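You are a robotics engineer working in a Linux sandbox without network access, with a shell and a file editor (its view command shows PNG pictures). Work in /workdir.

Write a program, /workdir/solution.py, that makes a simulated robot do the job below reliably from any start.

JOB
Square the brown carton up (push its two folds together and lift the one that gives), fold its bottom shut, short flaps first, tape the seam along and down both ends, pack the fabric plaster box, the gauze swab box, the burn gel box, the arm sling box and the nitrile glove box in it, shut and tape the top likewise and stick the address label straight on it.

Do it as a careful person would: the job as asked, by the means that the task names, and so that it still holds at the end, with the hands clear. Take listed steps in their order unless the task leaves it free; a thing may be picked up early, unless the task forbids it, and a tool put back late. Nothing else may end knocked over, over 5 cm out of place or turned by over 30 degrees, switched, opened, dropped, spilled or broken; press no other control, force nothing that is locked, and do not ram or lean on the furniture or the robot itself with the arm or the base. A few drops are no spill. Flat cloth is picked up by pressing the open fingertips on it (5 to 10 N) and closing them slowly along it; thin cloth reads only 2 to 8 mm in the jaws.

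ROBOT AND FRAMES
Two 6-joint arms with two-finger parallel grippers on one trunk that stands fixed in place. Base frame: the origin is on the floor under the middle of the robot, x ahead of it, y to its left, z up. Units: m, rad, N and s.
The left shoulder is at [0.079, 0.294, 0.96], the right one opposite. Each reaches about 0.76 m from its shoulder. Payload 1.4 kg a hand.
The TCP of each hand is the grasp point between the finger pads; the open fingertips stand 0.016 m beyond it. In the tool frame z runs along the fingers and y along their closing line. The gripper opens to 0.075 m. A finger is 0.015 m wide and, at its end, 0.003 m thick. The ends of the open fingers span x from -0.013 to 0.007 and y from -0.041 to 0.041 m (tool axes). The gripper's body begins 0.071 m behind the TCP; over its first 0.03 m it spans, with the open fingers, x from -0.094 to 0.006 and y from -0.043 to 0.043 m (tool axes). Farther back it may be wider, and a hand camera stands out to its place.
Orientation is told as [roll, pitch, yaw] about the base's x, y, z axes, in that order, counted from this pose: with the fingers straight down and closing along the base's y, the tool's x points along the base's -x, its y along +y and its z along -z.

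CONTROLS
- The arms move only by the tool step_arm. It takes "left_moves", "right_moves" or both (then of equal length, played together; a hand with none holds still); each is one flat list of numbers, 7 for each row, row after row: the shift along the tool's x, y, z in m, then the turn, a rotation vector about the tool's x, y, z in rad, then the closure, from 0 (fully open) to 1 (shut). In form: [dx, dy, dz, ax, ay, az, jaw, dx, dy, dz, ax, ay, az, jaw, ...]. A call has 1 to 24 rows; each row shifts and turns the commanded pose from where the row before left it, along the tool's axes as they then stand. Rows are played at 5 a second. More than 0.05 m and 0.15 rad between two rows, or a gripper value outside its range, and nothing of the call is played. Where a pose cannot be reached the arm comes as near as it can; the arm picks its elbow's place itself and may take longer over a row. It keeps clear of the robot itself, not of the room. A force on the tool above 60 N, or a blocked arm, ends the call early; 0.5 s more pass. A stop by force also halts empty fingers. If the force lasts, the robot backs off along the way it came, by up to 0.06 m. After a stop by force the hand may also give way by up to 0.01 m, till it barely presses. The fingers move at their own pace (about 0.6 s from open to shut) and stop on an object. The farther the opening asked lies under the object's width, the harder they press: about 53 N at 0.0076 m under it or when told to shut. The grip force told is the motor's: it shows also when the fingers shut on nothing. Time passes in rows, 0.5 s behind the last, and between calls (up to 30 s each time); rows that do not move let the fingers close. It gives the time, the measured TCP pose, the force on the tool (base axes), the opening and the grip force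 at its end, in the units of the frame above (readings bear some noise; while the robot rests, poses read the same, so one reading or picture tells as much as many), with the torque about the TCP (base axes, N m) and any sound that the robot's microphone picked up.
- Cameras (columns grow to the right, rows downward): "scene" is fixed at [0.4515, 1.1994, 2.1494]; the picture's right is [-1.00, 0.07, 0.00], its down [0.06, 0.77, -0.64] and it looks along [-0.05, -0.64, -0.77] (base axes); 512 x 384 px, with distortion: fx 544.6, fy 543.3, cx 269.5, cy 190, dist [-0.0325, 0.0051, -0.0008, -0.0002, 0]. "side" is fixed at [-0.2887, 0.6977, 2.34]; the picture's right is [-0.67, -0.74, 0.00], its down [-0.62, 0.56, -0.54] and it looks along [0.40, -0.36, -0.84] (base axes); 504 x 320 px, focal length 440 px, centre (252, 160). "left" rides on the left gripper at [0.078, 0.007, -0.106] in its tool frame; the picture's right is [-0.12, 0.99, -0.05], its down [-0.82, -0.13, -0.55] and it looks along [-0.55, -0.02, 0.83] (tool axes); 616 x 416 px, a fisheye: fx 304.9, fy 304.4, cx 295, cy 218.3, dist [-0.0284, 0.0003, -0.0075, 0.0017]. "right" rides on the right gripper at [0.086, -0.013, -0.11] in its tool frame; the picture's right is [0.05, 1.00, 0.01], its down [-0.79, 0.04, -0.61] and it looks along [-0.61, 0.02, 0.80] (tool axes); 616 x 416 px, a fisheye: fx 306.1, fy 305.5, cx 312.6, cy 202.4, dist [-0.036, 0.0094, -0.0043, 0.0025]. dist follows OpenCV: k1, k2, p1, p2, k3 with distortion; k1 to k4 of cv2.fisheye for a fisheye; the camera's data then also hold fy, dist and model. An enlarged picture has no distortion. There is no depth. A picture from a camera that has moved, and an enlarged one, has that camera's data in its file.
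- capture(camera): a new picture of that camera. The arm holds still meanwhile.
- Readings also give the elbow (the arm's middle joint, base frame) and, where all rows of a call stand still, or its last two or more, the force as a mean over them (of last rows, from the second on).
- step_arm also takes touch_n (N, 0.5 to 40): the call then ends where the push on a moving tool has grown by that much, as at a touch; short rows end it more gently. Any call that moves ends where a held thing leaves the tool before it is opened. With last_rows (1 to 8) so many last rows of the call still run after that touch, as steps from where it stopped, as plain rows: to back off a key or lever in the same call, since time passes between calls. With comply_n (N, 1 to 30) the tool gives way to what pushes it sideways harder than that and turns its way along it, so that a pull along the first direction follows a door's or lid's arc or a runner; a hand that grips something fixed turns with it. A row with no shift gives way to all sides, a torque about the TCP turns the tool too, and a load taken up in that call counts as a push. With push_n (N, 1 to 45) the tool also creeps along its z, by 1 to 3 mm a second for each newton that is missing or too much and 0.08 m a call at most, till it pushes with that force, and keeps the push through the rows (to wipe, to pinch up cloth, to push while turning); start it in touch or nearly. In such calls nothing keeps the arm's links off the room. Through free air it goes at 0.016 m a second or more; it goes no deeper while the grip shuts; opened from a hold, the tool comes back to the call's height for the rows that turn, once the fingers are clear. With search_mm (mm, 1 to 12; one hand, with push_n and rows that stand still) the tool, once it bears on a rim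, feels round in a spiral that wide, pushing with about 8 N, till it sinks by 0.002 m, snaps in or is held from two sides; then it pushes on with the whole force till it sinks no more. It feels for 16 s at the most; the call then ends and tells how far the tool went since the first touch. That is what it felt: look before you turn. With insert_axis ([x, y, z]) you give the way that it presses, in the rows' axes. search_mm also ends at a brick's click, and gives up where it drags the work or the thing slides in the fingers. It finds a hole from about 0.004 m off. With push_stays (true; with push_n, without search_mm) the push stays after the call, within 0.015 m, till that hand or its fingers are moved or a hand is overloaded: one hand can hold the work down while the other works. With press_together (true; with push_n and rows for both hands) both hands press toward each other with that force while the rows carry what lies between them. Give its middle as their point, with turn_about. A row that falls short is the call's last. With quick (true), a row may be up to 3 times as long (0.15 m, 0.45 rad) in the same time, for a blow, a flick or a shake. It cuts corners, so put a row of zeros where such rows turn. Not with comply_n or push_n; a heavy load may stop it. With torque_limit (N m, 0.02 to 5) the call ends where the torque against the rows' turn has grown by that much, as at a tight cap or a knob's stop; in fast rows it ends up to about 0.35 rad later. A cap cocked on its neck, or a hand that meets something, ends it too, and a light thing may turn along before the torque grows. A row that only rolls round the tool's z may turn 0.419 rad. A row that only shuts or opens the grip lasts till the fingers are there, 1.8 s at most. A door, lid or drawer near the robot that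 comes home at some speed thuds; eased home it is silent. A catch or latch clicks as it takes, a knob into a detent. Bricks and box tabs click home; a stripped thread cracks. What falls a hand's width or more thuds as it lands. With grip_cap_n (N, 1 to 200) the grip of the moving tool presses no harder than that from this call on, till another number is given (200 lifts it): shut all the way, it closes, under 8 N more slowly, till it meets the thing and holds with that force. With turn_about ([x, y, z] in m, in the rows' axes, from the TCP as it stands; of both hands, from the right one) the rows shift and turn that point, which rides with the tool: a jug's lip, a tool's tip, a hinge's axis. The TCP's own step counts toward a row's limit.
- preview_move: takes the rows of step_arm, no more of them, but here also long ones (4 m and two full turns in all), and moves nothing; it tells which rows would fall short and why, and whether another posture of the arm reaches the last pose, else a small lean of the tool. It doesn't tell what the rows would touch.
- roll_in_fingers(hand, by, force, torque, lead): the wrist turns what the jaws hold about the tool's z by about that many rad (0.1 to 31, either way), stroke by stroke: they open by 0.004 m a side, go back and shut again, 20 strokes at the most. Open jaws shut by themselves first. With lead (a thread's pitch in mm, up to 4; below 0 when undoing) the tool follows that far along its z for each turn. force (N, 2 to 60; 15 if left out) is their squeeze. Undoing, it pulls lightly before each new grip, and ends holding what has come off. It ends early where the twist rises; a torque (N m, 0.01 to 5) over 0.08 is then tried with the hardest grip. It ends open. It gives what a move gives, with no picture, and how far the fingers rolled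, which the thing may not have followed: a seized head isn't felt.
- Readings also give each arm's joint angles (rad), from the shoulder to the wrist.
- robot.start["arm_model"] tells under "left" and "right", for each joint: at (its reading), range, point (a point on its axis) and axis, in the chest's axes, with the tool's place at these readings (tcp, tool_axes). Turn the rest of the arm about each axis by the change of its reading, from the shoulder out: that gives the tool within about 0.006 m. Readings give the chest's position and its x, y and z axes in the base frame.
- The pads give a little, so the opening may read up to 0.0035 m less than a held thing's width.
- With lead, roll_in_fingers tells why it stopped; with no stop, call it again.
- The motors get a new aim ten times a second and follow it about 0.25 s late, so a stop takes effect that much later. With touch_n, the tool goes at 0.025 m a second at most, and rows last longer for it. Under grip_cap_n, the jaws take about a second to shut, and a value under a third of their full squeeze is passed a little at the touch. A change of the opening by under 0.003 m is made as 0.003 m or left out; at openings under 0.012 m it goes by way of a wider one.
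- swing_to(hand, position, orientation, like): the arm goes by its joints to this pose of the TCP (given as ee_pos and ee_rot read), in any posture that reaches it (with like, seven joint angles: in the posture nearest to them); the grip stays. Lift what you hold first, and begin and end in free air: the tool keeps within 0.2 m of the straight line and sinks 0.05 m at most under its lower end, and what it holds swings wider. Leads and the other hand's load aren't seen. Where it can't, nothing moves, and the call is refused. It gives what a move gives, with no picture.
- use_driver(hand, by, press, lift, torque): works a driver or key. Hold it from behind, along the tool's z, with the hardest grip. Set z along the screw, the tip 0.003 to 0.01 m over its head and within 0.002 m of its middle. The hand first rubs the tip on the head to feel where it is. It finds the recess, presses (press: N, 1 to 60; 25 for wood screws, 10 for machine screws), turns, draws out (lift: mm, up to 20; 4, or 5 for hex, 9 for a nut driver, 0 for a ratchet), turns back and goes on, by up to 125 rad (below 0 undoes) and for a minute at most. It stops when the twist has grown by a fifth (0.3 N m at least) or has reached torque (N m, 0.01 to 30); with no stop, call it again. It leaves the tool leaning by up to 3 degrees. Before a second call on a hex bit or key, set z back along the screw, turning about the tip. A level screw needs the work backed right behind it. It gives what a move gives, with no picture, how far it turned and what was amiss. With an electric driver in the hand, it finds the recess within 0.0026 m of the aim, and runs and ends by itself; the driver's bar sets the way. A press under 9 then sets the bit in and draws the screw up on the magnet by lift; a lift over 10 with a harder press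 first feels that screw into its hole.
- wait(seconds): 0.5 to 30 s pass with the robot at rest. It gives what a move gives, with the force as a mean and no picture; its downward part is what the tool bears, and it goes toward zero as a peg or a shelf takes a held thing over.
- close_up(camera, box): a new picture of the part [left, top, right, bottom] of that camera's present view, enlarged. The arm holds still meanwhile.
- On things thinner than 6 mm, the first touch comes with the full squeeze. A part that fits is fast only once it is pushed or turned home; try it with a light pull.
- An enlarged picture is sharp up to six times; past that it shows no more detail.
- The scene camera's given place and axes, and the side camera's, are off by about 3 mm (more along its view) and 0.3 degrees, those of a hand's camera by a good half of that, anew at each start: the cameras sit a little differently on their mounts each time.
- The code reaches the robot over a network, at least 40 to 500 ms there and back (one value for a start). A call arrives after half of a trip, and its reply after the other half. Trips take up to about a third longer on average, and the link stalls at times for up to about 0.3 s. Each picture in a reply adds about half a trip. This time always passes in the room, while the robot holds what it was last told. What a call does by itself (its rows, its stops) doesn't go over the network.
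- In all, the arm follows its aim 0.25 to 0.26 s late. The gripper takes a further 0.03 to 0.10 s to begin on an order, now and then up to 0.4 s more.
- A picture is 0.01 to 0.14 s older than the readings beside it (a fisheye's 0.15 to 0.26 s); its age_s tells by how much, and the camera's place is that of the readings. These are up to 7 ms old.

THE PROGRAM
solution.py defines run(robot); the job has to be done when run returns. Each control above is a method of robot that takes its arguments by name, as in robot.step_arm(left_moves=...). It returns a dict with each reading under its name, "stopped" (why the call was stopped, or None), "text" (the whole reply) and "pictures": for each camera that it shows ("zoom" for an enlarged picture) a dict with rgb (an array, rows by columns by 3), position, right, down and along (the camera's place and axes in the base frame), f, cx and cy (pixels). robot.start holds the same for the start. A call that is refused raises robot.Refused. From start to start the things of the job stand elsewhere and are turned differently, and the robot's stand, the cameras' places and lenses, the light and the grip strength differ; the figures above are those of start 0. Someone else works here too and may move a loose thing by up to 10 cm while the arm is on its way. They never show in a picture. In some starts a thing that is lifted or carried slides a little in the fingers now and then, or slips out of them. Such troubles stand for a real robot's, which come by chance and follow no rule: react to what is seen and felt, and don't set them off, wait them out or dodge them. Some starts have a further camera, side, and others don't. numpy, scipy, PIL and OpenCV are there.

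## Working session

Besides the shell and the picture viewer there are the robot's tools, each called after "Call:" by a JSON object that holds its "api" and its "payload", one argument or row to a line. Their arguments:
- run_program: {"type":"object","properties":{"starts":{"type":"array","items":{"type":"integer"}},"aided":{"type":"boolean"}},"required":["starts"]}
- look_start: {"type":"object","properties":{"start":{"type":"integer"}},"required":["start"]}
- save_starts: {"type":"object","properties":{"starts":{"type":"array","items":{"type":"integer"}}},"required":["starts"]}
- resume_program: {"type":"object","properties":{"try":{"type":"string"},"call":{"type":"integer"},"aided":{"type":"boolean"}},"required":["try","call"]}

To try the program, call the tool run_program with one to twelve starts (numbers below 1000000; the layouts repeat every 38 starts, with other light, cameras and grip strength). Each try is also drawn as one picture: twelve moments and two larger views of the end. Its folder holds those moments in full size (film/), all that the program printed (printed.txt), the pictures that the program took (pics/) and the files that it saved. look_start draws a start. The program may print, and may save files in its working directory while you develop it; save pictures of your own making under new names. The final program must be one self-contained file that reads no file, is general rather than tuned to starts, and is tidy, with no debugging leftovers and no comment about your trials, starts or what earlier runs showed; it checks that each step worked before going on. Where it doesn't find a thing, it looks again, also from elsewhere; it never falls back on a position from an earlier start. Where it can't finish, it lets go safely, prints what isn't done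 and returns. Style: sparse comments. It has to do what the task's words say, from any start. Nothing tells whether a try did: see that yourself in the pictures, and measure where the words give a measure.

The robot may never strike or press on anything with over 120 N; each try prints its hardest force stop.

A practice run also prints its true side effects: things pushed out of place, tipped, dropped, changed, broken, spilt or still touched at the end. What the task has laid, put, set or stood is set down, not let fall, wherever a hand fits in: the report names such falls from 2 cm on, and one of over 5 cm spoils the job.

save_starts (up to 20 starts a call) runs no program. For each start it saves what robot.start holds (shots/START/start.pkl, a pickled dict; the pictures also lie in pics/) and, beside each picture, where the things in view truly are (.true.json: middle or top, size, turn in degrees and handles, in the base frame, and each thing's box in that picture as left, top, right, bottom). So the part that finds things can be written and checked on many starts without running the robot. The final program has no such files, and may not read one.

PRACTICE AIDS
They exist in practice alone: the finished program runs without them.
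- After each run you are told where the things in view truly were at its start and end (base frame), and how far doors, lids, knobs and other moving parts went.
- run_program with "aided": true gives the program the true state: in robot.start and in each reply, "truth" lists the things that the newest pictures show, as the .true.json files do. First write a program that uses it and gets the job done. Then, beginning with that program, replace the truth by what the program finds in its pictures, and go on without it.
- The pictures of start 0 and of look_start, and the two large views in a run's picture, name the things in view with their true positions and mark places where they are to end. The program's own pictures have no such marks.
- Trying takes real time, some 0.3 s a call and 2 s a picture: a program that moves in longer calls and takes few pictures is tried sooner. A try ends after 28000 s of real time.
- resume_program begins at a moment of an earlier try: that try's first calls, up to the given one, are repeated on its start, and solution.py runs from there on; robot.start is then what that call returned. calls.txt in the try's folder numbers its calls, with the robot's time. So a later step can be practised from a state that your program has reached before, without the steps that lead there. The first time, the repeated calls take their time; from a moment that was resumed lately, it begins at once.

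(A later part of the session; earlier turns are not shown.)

```bash
cd /workdir && ls src && wc -l src/*
```

```text
00_base.py
10_space.py
20_rig.py
30_calib.py
35_fit.py
40_plan.py
42_survey.py
45_things.py
47_bench.py
50_handling.py
55_square.py
60_carton.py
65_flaps.py
70_tape.py
75_pack.py
80_label.py
85_layout.py
90_run.py
   244 src/00_base.py
   110 src/10_space.py
   312 src/20_rig.py
   133 src/30_calib.py
   153 src/35_fit.py
   192 src/40_plan.py
    55 src/42_survey.py
   235 src/45_things.py
   213 src/47_bench.py
   204 src/50_handling.py
   151 src/55_square.py
   230 src/60_carton.py
   180 src/65_flaps.py
   201 src/70_tape.py
    56 src/75_pack.py
    93 src/80_label.py
   150 src/85_layout.py
    51 src/90_run.py
  2963 total
```

```bash
cd /workdir && cat src/55_square.py
```

```text
# ---------------------------------------------------------------- squaring the carton

CREASE = 0.35
TIP_THICKNESS = 0.0032


def corner_first(push, side):
    """Tool axes that lead with the front corner of one fingertip."""
    x, y, z = (ANY_AXES.mT @ push).T * vec(1, side, 1)[:, None]
    return ANY_AXES[(x > 0.15) & (y > 0.15) & (z - 0.14 * y > 0.1)]


def tip_corner(hand, gap):
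    return vec(0.007, -hand.side * (gap / 2 + TIP_THICKNESS), 0.016)


def opening_stages(carton):
    """The lying carton as it slides to the right and opens, to a little past square."""
    shears = [carton.shear] + [shear for shear in rad([32, 60, 85, 108]) if shear > carton.shear + 0.2]
    slides = 0.075 * (np.cos(carton.shear) - np.maximum(np.cos(shears), 0))
    return [replace(carton, T=carton.T @ pose(slide * X), shear=shear) for slide, shear in zip(slides, shears)]


def fold_way(hand, stages, room, higher=0.0):
    """Poses that keep a fingertip's corner in a fold. At first the other finger rests on the table and sets its height."""
    k, side = (1 - hand.side) // 2, -hand.side
    height = stages[0].folds_at()[k, 2] - stages[0].folds_at()[0, 2] + 0.0035 + k * (0.0013 + higher)
    height *= height < 0.025
    gap = max(height / 0.45 - 2 * TIP_THICKNESS, 0)
    stations = []
    for stage in stages:
        fold, opposite = stage.folds_at()[[k, 1 - k]]
        axes = corner_first(unit((opposite - fold) * (1, 1, k)), side)
        if stage is stages[0] and height:
            rise = side * axes[:, 2, 1]
            axes = axes[(rise > 0.3 + 0.2 * (1 - k)) & (rise < 0.6) & (axes[:, 2, 0] < -0.05)]
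        stations.append((touching(fold, axes, tip_corner(hand, gap)), eased(room[:1] + stage.blocks(), 0.004) + room[1:] + TRUNK))
    way, cost = best_way(hand, stations, gap, room=0.008)
    return way, k * max(height / (side * way[0][2, 1] + 1e-9) - 2 * TIP_THICKNESS, 0), cost


class Squeeze:
    """Both hands at the lying carton's two folds, the right one by so much higher than usual."""

    def __init__(self, rig, bench, higher):
        self.rig, self.bench, self.stages = rig, bench, opening_stages(bench.carton)
        self.along, self.axes, self.corners = bench.carton.T[:3, 0], {}, {}
        self.beside = {hand: -0.008 * hand.side * self.along for hand in rig.hands}
        for hand in rig.hands:
            way, gap, cost = fold_way(hand, self.stages, bench.room(Carton), higher)
            self.axes[hand] = [T[:3, :3] for T in feasible(way, cost, "push the carton's folds")]
            self.corners[hand] = tip_corner(hand, rig.grip(hand, gap))
            reach(rig, hand, self.aim(hand, 0, 0, lift=0.03).T, bench.room(), way=Z)
        self.stages = opening_stages(bench.confirm(bench.carton))
        self.is_flat = self.stages[0].folds_at()[1, 2] < bench.table + 0.025

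    def aim(self, hand, n, push, down=0.0, lift=0.0):
        fold, opposite = self.stages[n].folds_at()[::hand.side]
        return Aim(touching(fold + self.beside[hand] + lift * Z, self.axes[hand][n], self.corners[hand]), None,
                   push * unit(opposite - fold) - down * (fold[2] < self.bench.table + 0.025) * Z, self.corners[hand])

    def move(self, *how, speed=0.06):
        """Returns how much nearer each other the fingertips are than they should be."""
        self.rig.move({hand: [self.aim(hand, *how)] for hand in self.rig.hands}, speed)
        return (self.rig.right.miss - self.rig.left.miss) @ self.along

    def meet(self):
        """Plant the left hand and close in with the right one. That skims the table, since a fingertip jams when pushed along it."""
        left, right = self.rig.hands
        self.move(0, 0, 0, 0.008)
        for hand in self.rig.hands:
            self.rig.settle(hand, 0.002)
        self.move(0, 1, 4, speed=0.03)
        self.beside[left] -= left.miss
        self.beside[right] -= right.miss if self.is_flat else 0.005 * Z
        lift = 0.0015
        for push in (0,) * 6 + (3 * self.is_flat,) * 2:
            self.beside[right] -= 0.006 * self.along
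            self.rig.move({left: [self.aim(left, 0, 2.5, 6)], right: [self.aim(right, 0, push, push, lift * (not push))]}, 0.02)
            self.beside[right] -= right.miss @ self.along * self.along
            lift = 0.001 + right.miss[2]

    def open(self):
        """Push the folds together, lifting the right one. Tells whether the carton gave; if not, it is laid down again."""
        for n, stage in enumerate(self.stages):
            lever = LENGTH * WIDTH * np.sin(stage.shear) / norm(np.subtract(*stage.folds_at()))
            for push in (14, 17, 20) if stage.shear < rad(40) else vec(1, 2, 3) * CREASE / lever:
                ahead = self.move(n, push, 2 * (n == 0), 0.003 * (n > 0)) + 0.0004 * push
                if ahead > (0.075 if n or not self.is_flat else 0.026):
                    raise Failed("a finger slipped off a fold")
                if ahead > (-0.006 if n == 1 and self.is_flat else -0.025):
                    break
            else:
                self.move(0, 5, 0, 0.003)
                self.move(0, 0, 0, 0.003)
                return False
            for hand in self.rig.hands:
                self.beside[hand] = self.beside[hand] * (1, 1, 0) - max(self.rig.left.miss @ self.along - 0.005, 0) * self.along
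        return True

    def overbend(self, seconds):
        """Hold the carton bent far past square for a while, since it springs back."""
        rig, along, (left, right) = self.rig, self.along, self.rig.hands
        last = replace(self.stages[-1], T=shifted(self.stages[-1].T, self.beside[left] @ along * along))
        corner, hinge = self.corners[right], at(last.T, (LENGTH / 2, WIDTH / 2, 0))
        arm = at(right.goal.T, corner) - hinge

        def bent(shear, down):
            place = hinge + turn(last.T[:3, 2], last.shear - rad(shear)) @ arm
            return Aim(touching(place, self.axes[right][-1], corner), None, -down * (Z + 0.2 * along), corner)

        self.bench.note(replace(last, shear=rad(88)))
        rig.go(right, bent(115, 5), speed=0.04)
        rig.go(left, left.goal.T)
        withdraw(rig, left, self.bench.room(Carton) + replace(last, shear=rad(135)).blocks(), way=0.3 * Z - along)
        rig.go(right, bent(125, 4), bent(136, 5), speed=0.04)
        rig.call("wait", seconds=seconds)
        rig.go(right, bent(120, 1.5), bent(105, 1), bent(90, 0), speed=0.04)


def push_folds(rig, bench, higher, seconds):
    squeeze = Squeeze(rig, bench, higher)
    squeeze.meet()
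    if squeeze.open():
        squeeze.overbend(seconds)
    for hand in rig.hands:
        withdraw(rig, hand, bench.room(), way=Z - hand.side * squeeze.along)
    stand_clear(rig, bench)
    bench.find(bench.carton, *squeeze.stages[-3::-1], spread=doubt(0.012, 0.12))


def shift_flat(rig, bench, goal):
    """Push the flat carton along and across, to a place."""
    for axis, half in ((0, (LENGTH + WIDTH) / 2), (2, LONG_PIVOT + FLAP)):
        carton = bench.carton
        step = carton.T[:3, axis] * ((goal - carton.T[:3, 3]) @ carton.T[:3, axis])
        if norm(step) > 0.015:
            spot = carton.folds_at().mean(axis=0) - (half + 0.012) * unit(step)
            overhangs = bench.margin(spot) < 0.01
            shove(rig, bench, carton, vec(*spot[:2], bench.table + 0.004 * overhangs), step + 0.008 * unit(step), 2 * (not overhangs), 0.5)


def square(rig, bench):
    """The flat carton gives only where a fingertip meets its fold within a millimetre or two."""
    for higher in (0, 0.0017, -0.0015, 0.0008, -0.0025, 0.003):
        if bench.carton.shear < rad(82):
            push_folds(rig, bench, higher, 12 if bench.carton.shear < rad(68) else 20)
    if bench.carton.shear < rad(82):
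        raise Failed("the carton does not stay square")
```

```bash
cd /workdir && cat src/00_base.py src/20_rig.py
```

```text
"""Erect a carton, tape its bottom, pack five boxes, tape its top and label it."""
import re
from dataclasses import dataclass, field, replace
from functools import cached_property, partial
from itertools import product

import cv2
import numpy as np
from scipy import sparse
from scipy.ndimage import map_coordinates
from scipy.optimize import least_squares
from scipy.sparse.csgraph import connected_components, dijkstra
from scipy.spatial.distance import cdist
from scipy.spatial.transform import Rotation

X, Y, Z = np.eye(3)
DOWN = np.diag([-1.0, 1.0, -1.0])
rad = np.radians


class Failed(Exception):
    """A step could not be done."""


class NoRoom(Failed):
    """No plan was found."""


class Balked(Failed):
    """The robot cut a move short to keep clear of itself."""


class Moved(Failed):
    """A thing has been moved while the hand was on its way to it."""


# ---------------------------------------------------------------- geometry

def vec(*values):
    return np.array(values, float)


def norm(v):
    return np.sqrt(np.einsum("...i,...i", v, v))


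def unit(v):
    return np.asarray(v, float) / np.maximum(norm(v), 1e-12)[..., None]


def wrap(angle, period=2 * np.pi):
    return (angle + period / 2) % period - period / 2


def skew(v):
    return np.cross(np.eye(3), np.asarray(v, float)[..., None, :])


def turn(axis, angle):
    k = skew(axis)
    angle = np.asarray(angle, float)[..., None, None]
    return np.eye(3) + np.sin(angle) * k + (1 - np.cos(angle)) * (k @ k)


def exp(rotvec):
    return Rotation.from_rotvec(rotvec).as_matrix()


def log(matrix):
    return Rotation.from_matrix(matrix).as_rotvec()


def aim(z, x):
    """Axes with the given z, and x as near the given one as can be."""
    z = unit(z)
    x = unit(x - z * np.dot(x, z))
    return np.column_stack([x, np.cross(z, x), z])


def pose(position=(0, 0, 0), axes=np.eye(3)):
    position, axes = np.asarray(position, float), np.asarray(axes)
    T = np.zeros(np.broadcast_shapes(position.shape[:-1], axes.shape[:-2]) + (4, 4))
    T[..., :3, :3], T[..., :3, 3], T[..., 3, 3] = axes, position, 1
    return T


def inv(T):
    return np.linalg.inv(T)


def at(T, points):
    return np.asarray(points, float) @ T[:3, :3].T + T[:3, 3]


def shifted(T, by):
    return pose(by) @ T


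def turned(T, point, axis, angle):
    return pose(point, turn(axis, angle)) @ pose(-point) @ T


def yaw_of(v):
    return np.arctan2(v[1], v[0])


def apart(A, B):
    return norm(B[:3, 3] - A[:3, 3]), norm(log(A[:3, :3].T @ B[:3, :3]))


def between(A, B, share):
    share = np.asarray(share, float)[..., None]
    return pose(A[:3, 3] + share * (B[:3, 3] - A[:3, 3]), A[:3, :3] @ exp(share * log(A[:3, :3].T @ B[:3, :3])))


# ---------------------------------------------------------------- cameras

class View:
    """A picture with its lens, its camera's pose and the doubt in it, its colour cast, and the arms as they then stood."""

    def __init__(self, name, data):
        self.name, self.rgb = name, np.asarray(data["rgb"], np.uint8)
        self.f = vec(data["f"], data.get("fy", data["f"]))
        self.c = vec(data["cx"], data["cy"])
        self.model, self.dist = data.get("model"), data.get("dist")
        self.size = vec(*self.rgb.shape[1::-1])
        u, _, v = np.linalg.svd(np.column_stack([data["right"], data["down"], data["along"]]))
        self.told = self.T = pose(data["position"], u @ v)
        self.cast, self.arms = np.zeros(3), []
        self.sway = 0.004 if name in ("left", "right") else 0.0004

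    @cached_property
    def tones(self):
        """Brightness, red against green and blue against green, as logarithms."""
        logs = np.log(cv2.GaussianBlur(self.rgb.astype(np.float32), (0, 0), 0.7) + 10)
        return logs @ np.float32([(1 / 3, 1, 0), (1 / 3, -1, -1), (1 / 3, 0, 1)])

    def tones_at(self, pixels):
        grid = np.float32(pixels).reshape(len(pixels), -1, 2)
        tones = cv2.remap(self.tones, grid, None, cv2.INTER_LINEAR, borderMode=cv2.BORDER_REPLICATE)
        return tones.reshape(pixels.shape[:-1] + (3,)) - np.float32(self.cast)

    def _stretch(self, angle):
        return np.polyval(np.r_[self.dist[3::-1], 1], angle * angle)

    def pixels(self, points):
        v = (np.asarray(points, float) - self.T[:3, 3]) @ self.T[:3, :3]
        if self.model == "fisheye":
            angle = np.minimum(np.arctan2(norm(v[..., :2]), v[..., 2]), 1.5)
            xy = unit(v[..., :2]) * (angle * self._stretch(angle))[..., None]
        else:
            xy = v[..., :2] / np.maximum(v[..., 2:], 1e-3)
            if self.model:
                k1, k2, p1, p2, k3 = self.dist
                r2 = np.minimum(norm(xy) ** 2, 2)[..., None]
                xy = xy * (1 + r2 * (k1 + r2 * (k2 + r2 * k3)) + 2 * xy @ vec(p2, p1)[:, None]) + r2 * vec(p2, p1)
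        return xy * self.f + self.c

    def own_rays(self, pixels):
        xy = (np.asarray(pixels, float).reshape(-1, 2) - self.c) / self.f
        if self.model == "fisheye":
            angle = norm(xy)
            for _ in range(8):
                angle = norm(xy) / self._stretch(np.minimum(angle, 1.5))
            return np.column_stack([unit(xy) * np.sin(angle)[:, None], np.cos(angle)])
        if self.model:
            xy = cv2.undistortPoints(xy[:, None], np.eye(3), np.asarray(self.dist, float))[:, 0]
        return unit(np.column_stack([xy, np.ones(len(xy))]))

    def shows(self, pixels, border=2):
        inside = np.all((pixels >= border) & (pixels <= self.size - 1 - border), axis=-1)
        if self.model == "fisheye":
            inside &= norm((pixels - self.c) / self.f) < 0.98
        return inside

    def sees(self, points, hiders=()):
        eye = self.T[:3, 3]
        seen = self.shows(self.pixels(points)) & ((points - eye) @ self.T[:3, 2] > 0.04)
        for hider in [*hiders, *self.arms]:
            seen[seen] = ~hider.hides(eye, points[seen])
        return seen


# ---------------------------------------------------------------- arm model

UPPER, FORE, FORE_BEND, WRIST = 0.264, 0.25224, 0.24017, 0.074
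WRIST_TO_TCP = vec(0.044, 0, 0.1663)
LOW = vec(-2.58, -1.535, 0.035, -1.535, -1.535, -2.059)
HIGH = vec(2.58, 2.059, 3.054, 1.535, 1.535, 2.059)
USUAL = vec(0, 0.2, 1.7, 1.24, 0, 0)
STIFFNESS = vec(80, 80, 80, 10, 10, 10)
STICTION = vec(0.005, 0.016, 0.014, 0.010, 0.0075, 0.009)
FLEX = vec(0.001, 0.001, 0.001, 0.011, 0.015, 0.015)


class Arm:
    """Kinematics of one arm; all methods take stacks of poses or joint angles."""

    def __init__(self, base):
        self.base = base

    def links(self, q):
        """Frames at shoulder, elbow, first and second wrist joint, the roll joint and the TCP."""
        q = np.moveaxis(np.asarray(q, float), -1, 0)
        shoulder = pose(self.base, turn(Z, q[0])) @ pose((0.02, 0, 0), turn(Y, q[1]))
        elbow = shoulder @ pose((0, 0, UPPER), turn(Y, q[2]))
        pitch = elbow @ pose((-0.06, 0, 0.245), turn(Y, q[3]))
        swing = pitch @ pose((0, 0, WRIST), turn(X, q[4]))
        roll = swing @ pose(axes=turn(Z, q[5]))
        return shoulder, elbow, pitch, swing, roll, roll @ pose(WRIST_TO_TCP)

    def tool(self, q):
        return self.links(q)[-1]

    def joints(self, T):
        """Joint angles for tool poses, and their least distance from a limit."""
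        w = T[..., :3, 3] - T[..., :3, :3] @ WRIST_TO_TCP - self.base
        q1 = np.arctan2(w[..., 1], w[..., 0])
        M = turn(Z, -q1) @ T[..., :3, :3]
        pitch = wrap(np.arctan2(M[..., 0, 2], M[..., 2, 2]) - 2.4) + 2.4
        x = norm(w[..., :2]) - 0.02 - WRIST * np.sin(pitch)
        z = w[..., 2] - WRIST * np.cos(pitch)
        reach = np.hypot(x, z)
        bend = np.arccos(np.clip((reach ** 2 - UPPER ** 2 - FORE ** 2) / (2 * UPPER * FORE), -1, 1))
        q2 = np.arctan2(x, z) - np.arctan2(FORE * np.sin(bend), UPPER + FORE * np.cos(bend))
        q3 = bend + FORE_BEND
        q = np.stack([q1, q2, q3, pitch - q2 - q3, np.arcsin(np.clip(-M[..., 1, 2], -1, 1)),
                      np.arctan2(M[..., 1, 0], M[..., 1, 1])], axis=-1)
        return q, np.minimum(np.minimum(q - LOW, HIGH - q).min(axis=-1), (UPPER + FORE - reach) * 10)

    def torques(self, q, point, force):
        """Joint torques of a force at a point given in tool axes."""
        *frames, tcp = self.links(q)
        axes = [Z] + [F[:3, k] for F, k in zip(frames, (1, 1, 1, 0, 2))]
        places = [self.base] + [F[:3, 3] for F in frames]
        return np.sum(np.cross(at(tcp, point) - places, force) * axes, axis=1)

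    def own_weight(self, q):
        """Rough joint torques of the arm's own weight."""
        _, elbow, pitch, _, _, tcp = self.links(q)
        masses = ((1.2, elbow[:3, 3], 2), (1.37, pitch[:3, 3], 3), (0.5, at(pitch, (-0.05, 0, 0.11)), 4),
                  (0.55, at(tcp, (-0.044, 0, -0.09)), 6))
        return sum(self.torques(q, at(inv(tcp), place), -9.81 * mass * Z) * (np.arange(6) < joints)
                   for mass, place, joints in masses)


# ---------------------------------------------------------------- moving

OPEN_WIDTH = 0.075
JAW_STEP = 0.003
MOST_ROWS = 24
TIP = vec(0.005, 0, 0.016)


@dataclass
class Aim:
    """A true tool pose, the opening, and the force that a point of the tool is to exert there."""
    T: np.ndarray
    gap: float = None
    push: np.ndarray = field(default_factory=lambda: np.zeros(3))
    point: np.ndarray = field(default_factory=lambda: TIP)


class Hand(Arm):
    """An arm with its calibration, its last order and its last readings."""

    def __init__(self, name, start):
        model = start["arm_model"][name]
        super().__init__(vec(*model["point"][0][:2], model["point"][1][2]) + start["chest position"])
        self.name, self.side = name, 1 if name == "left" else -1
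        self.offset, self.shift, self.flex, self.stiction = np.zeros(6), np.zeros(3), FLEX, STICTION
        self.heading, self.trim = np.zeros(6), np.zeros(6)
        self.carry()
        self.read(start)
        self.order, self.adrift = self.told, False
        self.goal = Aim(self.T, OPEN_WIDTH)
        self.lens = View(name, start["pictures"][name])
        self.mount = inv(self.told) @ self.lens.told

    def read(self, reply):
        angles = Rotation.from_euler("xyz", reply[self.name + "_ee_rot"])
        self.told = pose(reply[self.name + "_ee_pos"] + self.shift, angles.as_matrix() @ DOWN)
        self.q = self.joints(self.told)[0]
        self.gap, self.squeeze = reply[self.name + "_gripper_width"], reply[self.name + "_finger_force"]

    def carry(self, thing=None, hold=pose()):
        """Note what the hand holds, and the tool's pose in that thing's frame."""
        self.thing, self.hold = thing, hold
        self.held = placed(inv(hold), thing.balls()) if thing else np.zeros((0, 4))
        self.load = (thing.mass if thing else 0.0, inv(hold)[:3, 3])

    @property
    def busy(self):
        return bool(self.thing or self.goal.push.any() or self.gap > 0.0015 and self.squeeze > 2)

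    @property
    def emptied(self):
        return bool(self.thing) and (self.squeeze < 1 or self.gap < self.thing.least_gap)

    @property
    def strain(self):
        """Joint torques from outside, as the joints' lag behind their order shows them."""
        return (self.q - self.joints(self.order)[0] + self.heading * self.stiction) * STIFFNESS

    @property
    def true_q(self):
        return self.q + self.offset + self.flex * (self.own_weight(self.q) + self.strain)

    @property
    def T(self):
        return self.tool(self.true_q)

    def balls(self, q, gap=None):
        shoulder, elbow, pitch, _, _, tcp = self.links(q)
        tool = np.vstack([tool_balls(self.gap if gap is None else gap), self.held])
        return np.concatenate([placed(T, part) for T, part in zip((tcp, shoulder, elbow, pitch), (tool, *LIMBS))], axis=-2)

    def clearance(self, q, obstacles, gap=None, enough=0.05):
        balls = self.balls(q, gap)
        tool, shoulder = balls[:, 2:2 * len(FINGER) + len(PALM):4], inv(self.links(q)[0])
        own = OWN_ARM.distance(tool[..., :3] @ shoulder[:, :3, :3].mT + shoulder[:, None, :3, 3]) - tool[..., 3]
        return np.minimum(clearance(balls, obstacles, enough), own.min(axis=1))

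    def obstacle(self, T=None, gap=None):
        balls = self.balls(self.true_q if T is None else self.joints(T)[0], gap)
        return Cluster(balls[(balls[:, 3] > 0.009) | (np.arange(len(balls)) % 3 == 0)])

    def weight(self, q):
        return self.torques(q, self.load[1], -9.81 * self.load[0] * Z)

    def weigh(self, centre):
        """The mass that hangs at a point of the tool."""
        per_kilo = self.torques(self.q, centre, -9.81 * Z) / (STICTION * STIFFNESS)
        return per_kilo @ (self.strain / (STICTION * STIFFNESS)) / (per_kilo @ per_kilo)

    def levers(self, point):
        return np.column_stack([self.torques(self.q, point, axis) for axis in (X, Y, Z)])

    def felt(self, point=TIP):
        """The force on a point of the tool, without the load's weight."""
        trust = 1 / (STICTION * STIFFNESS)
        return np.linalg.lstsq(self.levers(point) * trust[:, None], (self.strain - self.weight(self.q)) * trust)[0]

    @property
    def miss(self):
        return at(self.goal.T, self.goal.point) - at(self.T, self.goal.point)

    def lacking(self):
        """The force that would take the tool's point to its goal."""
        levers = self.levers(self.goal.point)
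        return np.linalg.solve(levers.T / STIFFNESS @ levers + np.eye(3) / 1500, self.miss)

    def orders(self, aims):
        """Poses to command so that the soft, sticky joints reach the aims."""
        out, last = [], self.joints(self.goal.T)[0]
        for goal in aims:
            q = self.joints(goal.T)[0]
            self.heading = np.clip(self.heading + (q - last) / 0.003, -1, 1)
            outside = self.weight(q) - self.torques(q, goal.point, goal.push)
            motor = q - self.offset - self.flex * (self.own_weight(q) + outside)
            motor += self.heading * self.stiction + self.trim - outside / STIFFNESS
            out.append(self.tool(np.clip(motor, LOW + 0.004, HIGH - 0.004)))
            last = q
        return out

    def row(self, order, goal):
        step = inv(self.order) @ order
        self.order, self.goal = order, goal
        return [*step[:3, 3], *log(step[:3, :3]), np.clip(1 - goal.gap / OPEN_WIDTH, 0, 1)]

    def halt(self, gap):
        """After a stop, the measured pose is the commanded one."""
        self.order, self.heading, self.adrift = self.told, np.zeros(6), True
        self.goal = Aim(self.T, gap)


def rows_of(start, aims, counts):
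    """Aims for single rows: so many for each leg of the way."""
    out = []
    for goal, count in zip(aims, counts):
        goal = replace(goal, gap=start.gap if goal.gap is None else goal.gap)
        for share in np.arange(1, count + 1) / count:
            out.append(replace(goal, T=between(start.T, goal.T, share),
                               push=start.push + share * (goal.push - start.push)))
        start = goal
    return out


class Rig:
    """The robot, moved in true coordinates."""

    def __init__(self, robot):
        self.robot, self.heard = robot, ""
        self.left, self.right = self.hands = [Hand(name, robot.start) for name in ("left", "right")]
        self.fixed = {name: View(name, data) for name, data in robot.start["pictures"].items()
                      if name in ("scene", "side")}
        grey = np.vstack([hand.balls(hand.q) for hand in self.hands])
        grey = grey[grey[:, 3] > 0.009, :3]
        for view in (*self.fixed.values(), self.left.lens, self.right.lens):
            if view.sees(grey).sum() > 10:
                view.cast = np.median(view.tones_at(view.pixels(grey[view.sees(grey)])), axis=0) * (0, 1, 1)

    def other(self, hand):
        return self.right if hand is self.left else self.left

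    def call(self, name, **arguments):
        reply = getattr(self.robot, name)(**arguments)
        for hand in self.hands:
            if hand.name + "_ee_pos" in reply:
                hand.read(reply)
        self.heard += " " + str(reply.get("heard", ""))
        return reply

    def hears(self, sound):
        """Whether the sound came since this was last asked."""
        heard, self.heard = self.heard, ""
        return sound in heard

    def move(self, ways, speed=0.15, spin=0.55, rest=0, **options):
        """Move hands along their lists of aims, leg by leg together."""
        ways = {hand: [a if isinstance(a, Aim) else Aim(a) for a in way] for hand, way in ways.items()}
        legs = max(map(len, ways.values()))
        counts = np.ones(legs + rest, int)
        for hand, way in ways.items():
            way += way[-1:] * (len(counts) - len(way))
            for k, (a, b) in enumerate(zip([hand.goal] + way, way)):
                far, angle = apart(a.T, b.T)
                counts[k] = max(counts[k], np.ceil(5 * max(far / speed, angle / spin, norm(b.push - a.push) / 8) - 1e-6))
        rows = {hand: rows_of(hand.goal, way, counts) for hand, way in ways.items()}
        orders = {hand: hand.orders(rows[hand]) for hand in ways}
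        steps = []
        for k in range(counts.sum()):
            spans = {hand: (orders[hand][k - 1] if k else hand.order, orders[hand][k]) for hand in ways}
            parts = int(max(np.max(vec(*apart(*span)) / (0.049, 0.148)) for span in spans.values())) + 1
            steps += [{hand: (between(*spans[hand], (i + 1) / parts), rows[hand][k]) for hand in ways}
                      for i in range(parts)]
        for first in range(0, len(steps), MOST_ROWS):
            played = self.play(steps[first:first + MOST_ROWS], options)
            for hand in ways:
                if hand.emptied:
                    raise Failed("the %s has slipped out of the fingers" % hand.thing.name)
            if played is not None:
                return self.move({hand: [step[hand][1] for step in steps[first + played:]] for hand in ways}, speed, spin, **options)

    def play(self, steps, options):
        """Send rows. A row that falls short is the last one. After a false alarm, returns how many were played whole."""
        steps = [{hand: (hand.order, hand.goal) for hand in steps[0]}] + steps
        gripped = {hand: hand.gap for hand in steps[0] if hand.goal.gap == 0 and hand.gap > 0.001}
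        moves = {hand.name + "_moves": [float(x) for step in steps[1:] for x in hand.row(*step[hand])] for hand in steps[0]}
        reply = self.call("step_arm", **moves, **options)
        for name, row, short in re.findall(r"(left|right) hand out of reach\D*(\d+)(?:.*short by ([\d.]+) m)?", reply["text"]):
            for hand, (order, goal) in steps[int(row)].items():
                if hand.name == name:
                    last, before = steps[int(row) - 1][hand]
                    share = min(1, float(short or 0) / (apart(order, last)[0] + 1e-6))
                    hand.order, hand.goal = between(order, last, share), replace(goal, T=between(goal.T, before.T, share))
                    hand.adrift = True
                elif hand.order is steps[-1][hand][0]:
                    hand.order, hand.goal = order, goal
        if reply["stopped"]:
            k = np.argmin([sum(np.dot(apart(hand.T, goal.T), (1, 0.1)) + abs(hand.gap - goal.gap) for hand, (_, goal) in step.items())
                           for step in steps])
            for hand, (_, goal) in steps[k].items():
                hand.halt(goal.gap)
            if "held thing" not in reply["stopped"] or any(hand.gap < 0.6 * gap for hand, gap in gripped.items()):
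                raise Failed("a move was stopped: %s" % reply["stopped"])
            return min(k, len(steps) - 2)
        if any(apart(hand.order, order)[0] > 0.012 for hand, (order, _) in steps[-1].items()):
            raise Balked("a pose was out of reach")
        return None

    def go(self, hand, *aims, **how):
        self.move({hand: aims}, **how)

    def lead(self, ways, most=6.0, sliding=False, speed=0.05):
        """Move against a resistance, leg by leg, making up the force that lacks; when sliding, only across the push."""
        extra = {hand: np.zeros(3) for hand in ways}
        for aims in zip(*ways.values()):
            for hand, goal in zip(ways, aims):
                extra[hand] -= sliding * unit(goal.push) * (extra[hand] @ unit(goal.push))
                extra[hand] *= most / max(norm(extra[hand]), most)
            self.move({hand: [replace(goal, push=goal.push + extra[hand])] for hand, goal in zip(ways, aims)}, speed)
            for hand in ways:
                extra[hand] += 0.8 * hand.lacking()

    def grip(self, hand, gap, force=200):
        if gap > hand.gap:
            self.go(hand, replace(hand.goal, gap=gap), rest=1)
        self.go(hand, replace(hand.goal, gap=gap), rest=3 if force == 200 else 7, grip_cap_n=force)
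        return hand.gap

    def grip_gently(self, hand, width):
        """Close on something frail by one least step of the jaws, from ever nearer, till it is held. A capped grip overshoots."""
        end = width - 0.0005
        for enough in np.linspace(3.4, 2.4, 7):
            self.go(hand, *[replace(hand.goal, gap=end + more) for more in (0.015, 0.015, JAW_STEP)], rest=2)
            end = hand.gap - JAW_STEP
            self.go(hand, replace(hand.goal, gap=end + 0.0008), rest=2)
            if hand.squeeze > enough:
                return hand.gap
            end -= (4.6 - hand.squeeze) / 3500
        return 0.0

    def settle(self, hand, within=0.0015, point=TIP):
        """Take out what is left of the error, in free air."""
        for _ in range(3):
            if not within < norm(at(hand.T, point) - at(hand.goal.T, point)) < 0.018:
                break
            miss = hand.joints(hand.goal.T)[0] - hand.true_q
            short = miss * hand.heading > 0
            hand.trim += np.clip(miss, -0.05, 0.05) * (short | (np.abs(miss) > hand.stiction))
            hand.heading = np.where(~short & (np.abs(miss) > 0.003), 0.6 * np.sign(miss), hand.heading)
            self.go(hand, hand.goal, rest=1)

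    def swing(self, hand, T):
        """Go by the joints; this also makes the commanded pose known again."""
        hand.trim = np.zeros(6)
        goal = Aim(T, hand.goal.gap)
        order = hand.orders([goal])[0]
        angles = Rotation.from_matrix(order[:3, :3] @ DOWN).as_euler("xyz")
        try:
            reply = self.call("swing_to", hand=hand.name, position=(order[:3, 3] - hand.shift).tolist(),
                              orientation=angles.tolist())
        except self.robot.Refused:
            return False
        if reply["stopped"]:
            hand.halt(goal.gap)
            return False
        hand.order, hand.goal, hand.adrift = order, goal, False
        return True

    def camera(self, name):
        """The named camera's lens at its present, true pose."""
        for hand in self.hands:
            hand.lens.T = hand.T @ hand.mount
        camera = self.fixed.get(name) or getattr(self, name).lens
        camera.arms = [hand.obstacle() for hand in self.hands]
        return camera

    def look(self, name, points=None):
        """A whole picture, or an enlarged one of the part that holds the points (None if out of view)."""
        camera = self.camera(name)
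        if points is None:
            view = View(name, self.call("capture", camera=name)["pictures"][name])
        else:
            pixels = camera.pixels(points)
            low, high = np.maximum(pixels.min(axis=0) - 3, 0), np.minimum(pixels.max(axis=0) + 3, camera.size)
            if np.any(high - low < 12):
                return None
            try:
                reply = self.call("close_up", camera=name, box=[int(x) for x in (*low, *high)])
            except self.robot.Refused:
                return None
            view = View(name, reply["pictures"]["zoom"])
        view.T, view.cast, view.arms = camera.T, camera.cast, camera.arms
        return view
```

```bash
cd /workdir && grep -n "TROUBLE\|==" runs/129_start135/log.txt | cut -c1-200; grep -n "TROUBLE\|==" runs/129_start136/log.txt | cut -c1-200; cat dev/who
```

```text
2:== 0 make room call 66 t=69 real 404 cpu 90
3:== 1 lay the tape gun ready call 66 t=69 real 405 cpu 90
6:== 2 square the carton call 88 t=133 real 451 cpu 91
12:168 TROUBLE a finger slipped off a fold open:92<push_folds:126<square:149<square_up:121<persist:29
15:204 TROUBLE a finger slipped off a fold open:92<push_folds:126<square:149<square_up:121<persist:29
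18:240 TROUBLE a finger slipped off a fold open:92<push_folds:126<square:149<square_up:121<persist:29
21:277 TROUBLE a finger slipped off a fold open:92<push_folds:126<square:149<square_up:121<persist:29
24:314 TROUBLE a finger slipped off a fold open:92<push_folds:126<square:149<square_up:121<persist:29
2:== 0 make room call 66 t=56 real 379 cpu 83
5:77 TROUBLE the gauze swab box is no longer where it was confirm:181<take:44<relay:120<put_aside:145<passes:89<make_room:112<persist:29
7:== 1 lay the tape gun ready call 89 t=104 real 420 cpu 90
10:== 2 square the carton call 112 t=135 real 451 cpu 91
12:137 TROUBLE a finger slipped off a fold open:92<push_folds:126<square:149<square_up:121<persist:29
19:210 TROUBLE a finger slipped off a fold open:92<push_folds:126<square:149<square_up:121<persist:29
27:317 TROUBLE a finger slipped off a fold open:92<push_folds:126<square:149<square_up:121<persist:29
30:356 TROUBLE a finger slipped off a fold open:92<push_folds:126<square:149<square_up:121<persist:29
33:399 TROUBLE a finger slipped off a fold open:92<push_folds:126<square:149<square_up:121<persist:29
#!/bin/sh
awk -v a=$2 -v b=$3 '$1>=a && $1<=b' /workdir/runs/$1/who.txt | grep -v "close_up\|capture" | sed 's/step_arm //;s/<[^ ]*//;s/out of reach, approached as far as the arm can/OOR/;s/\[ */[/g;s/  */ /g' | cut -c1-${4:-170}
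```

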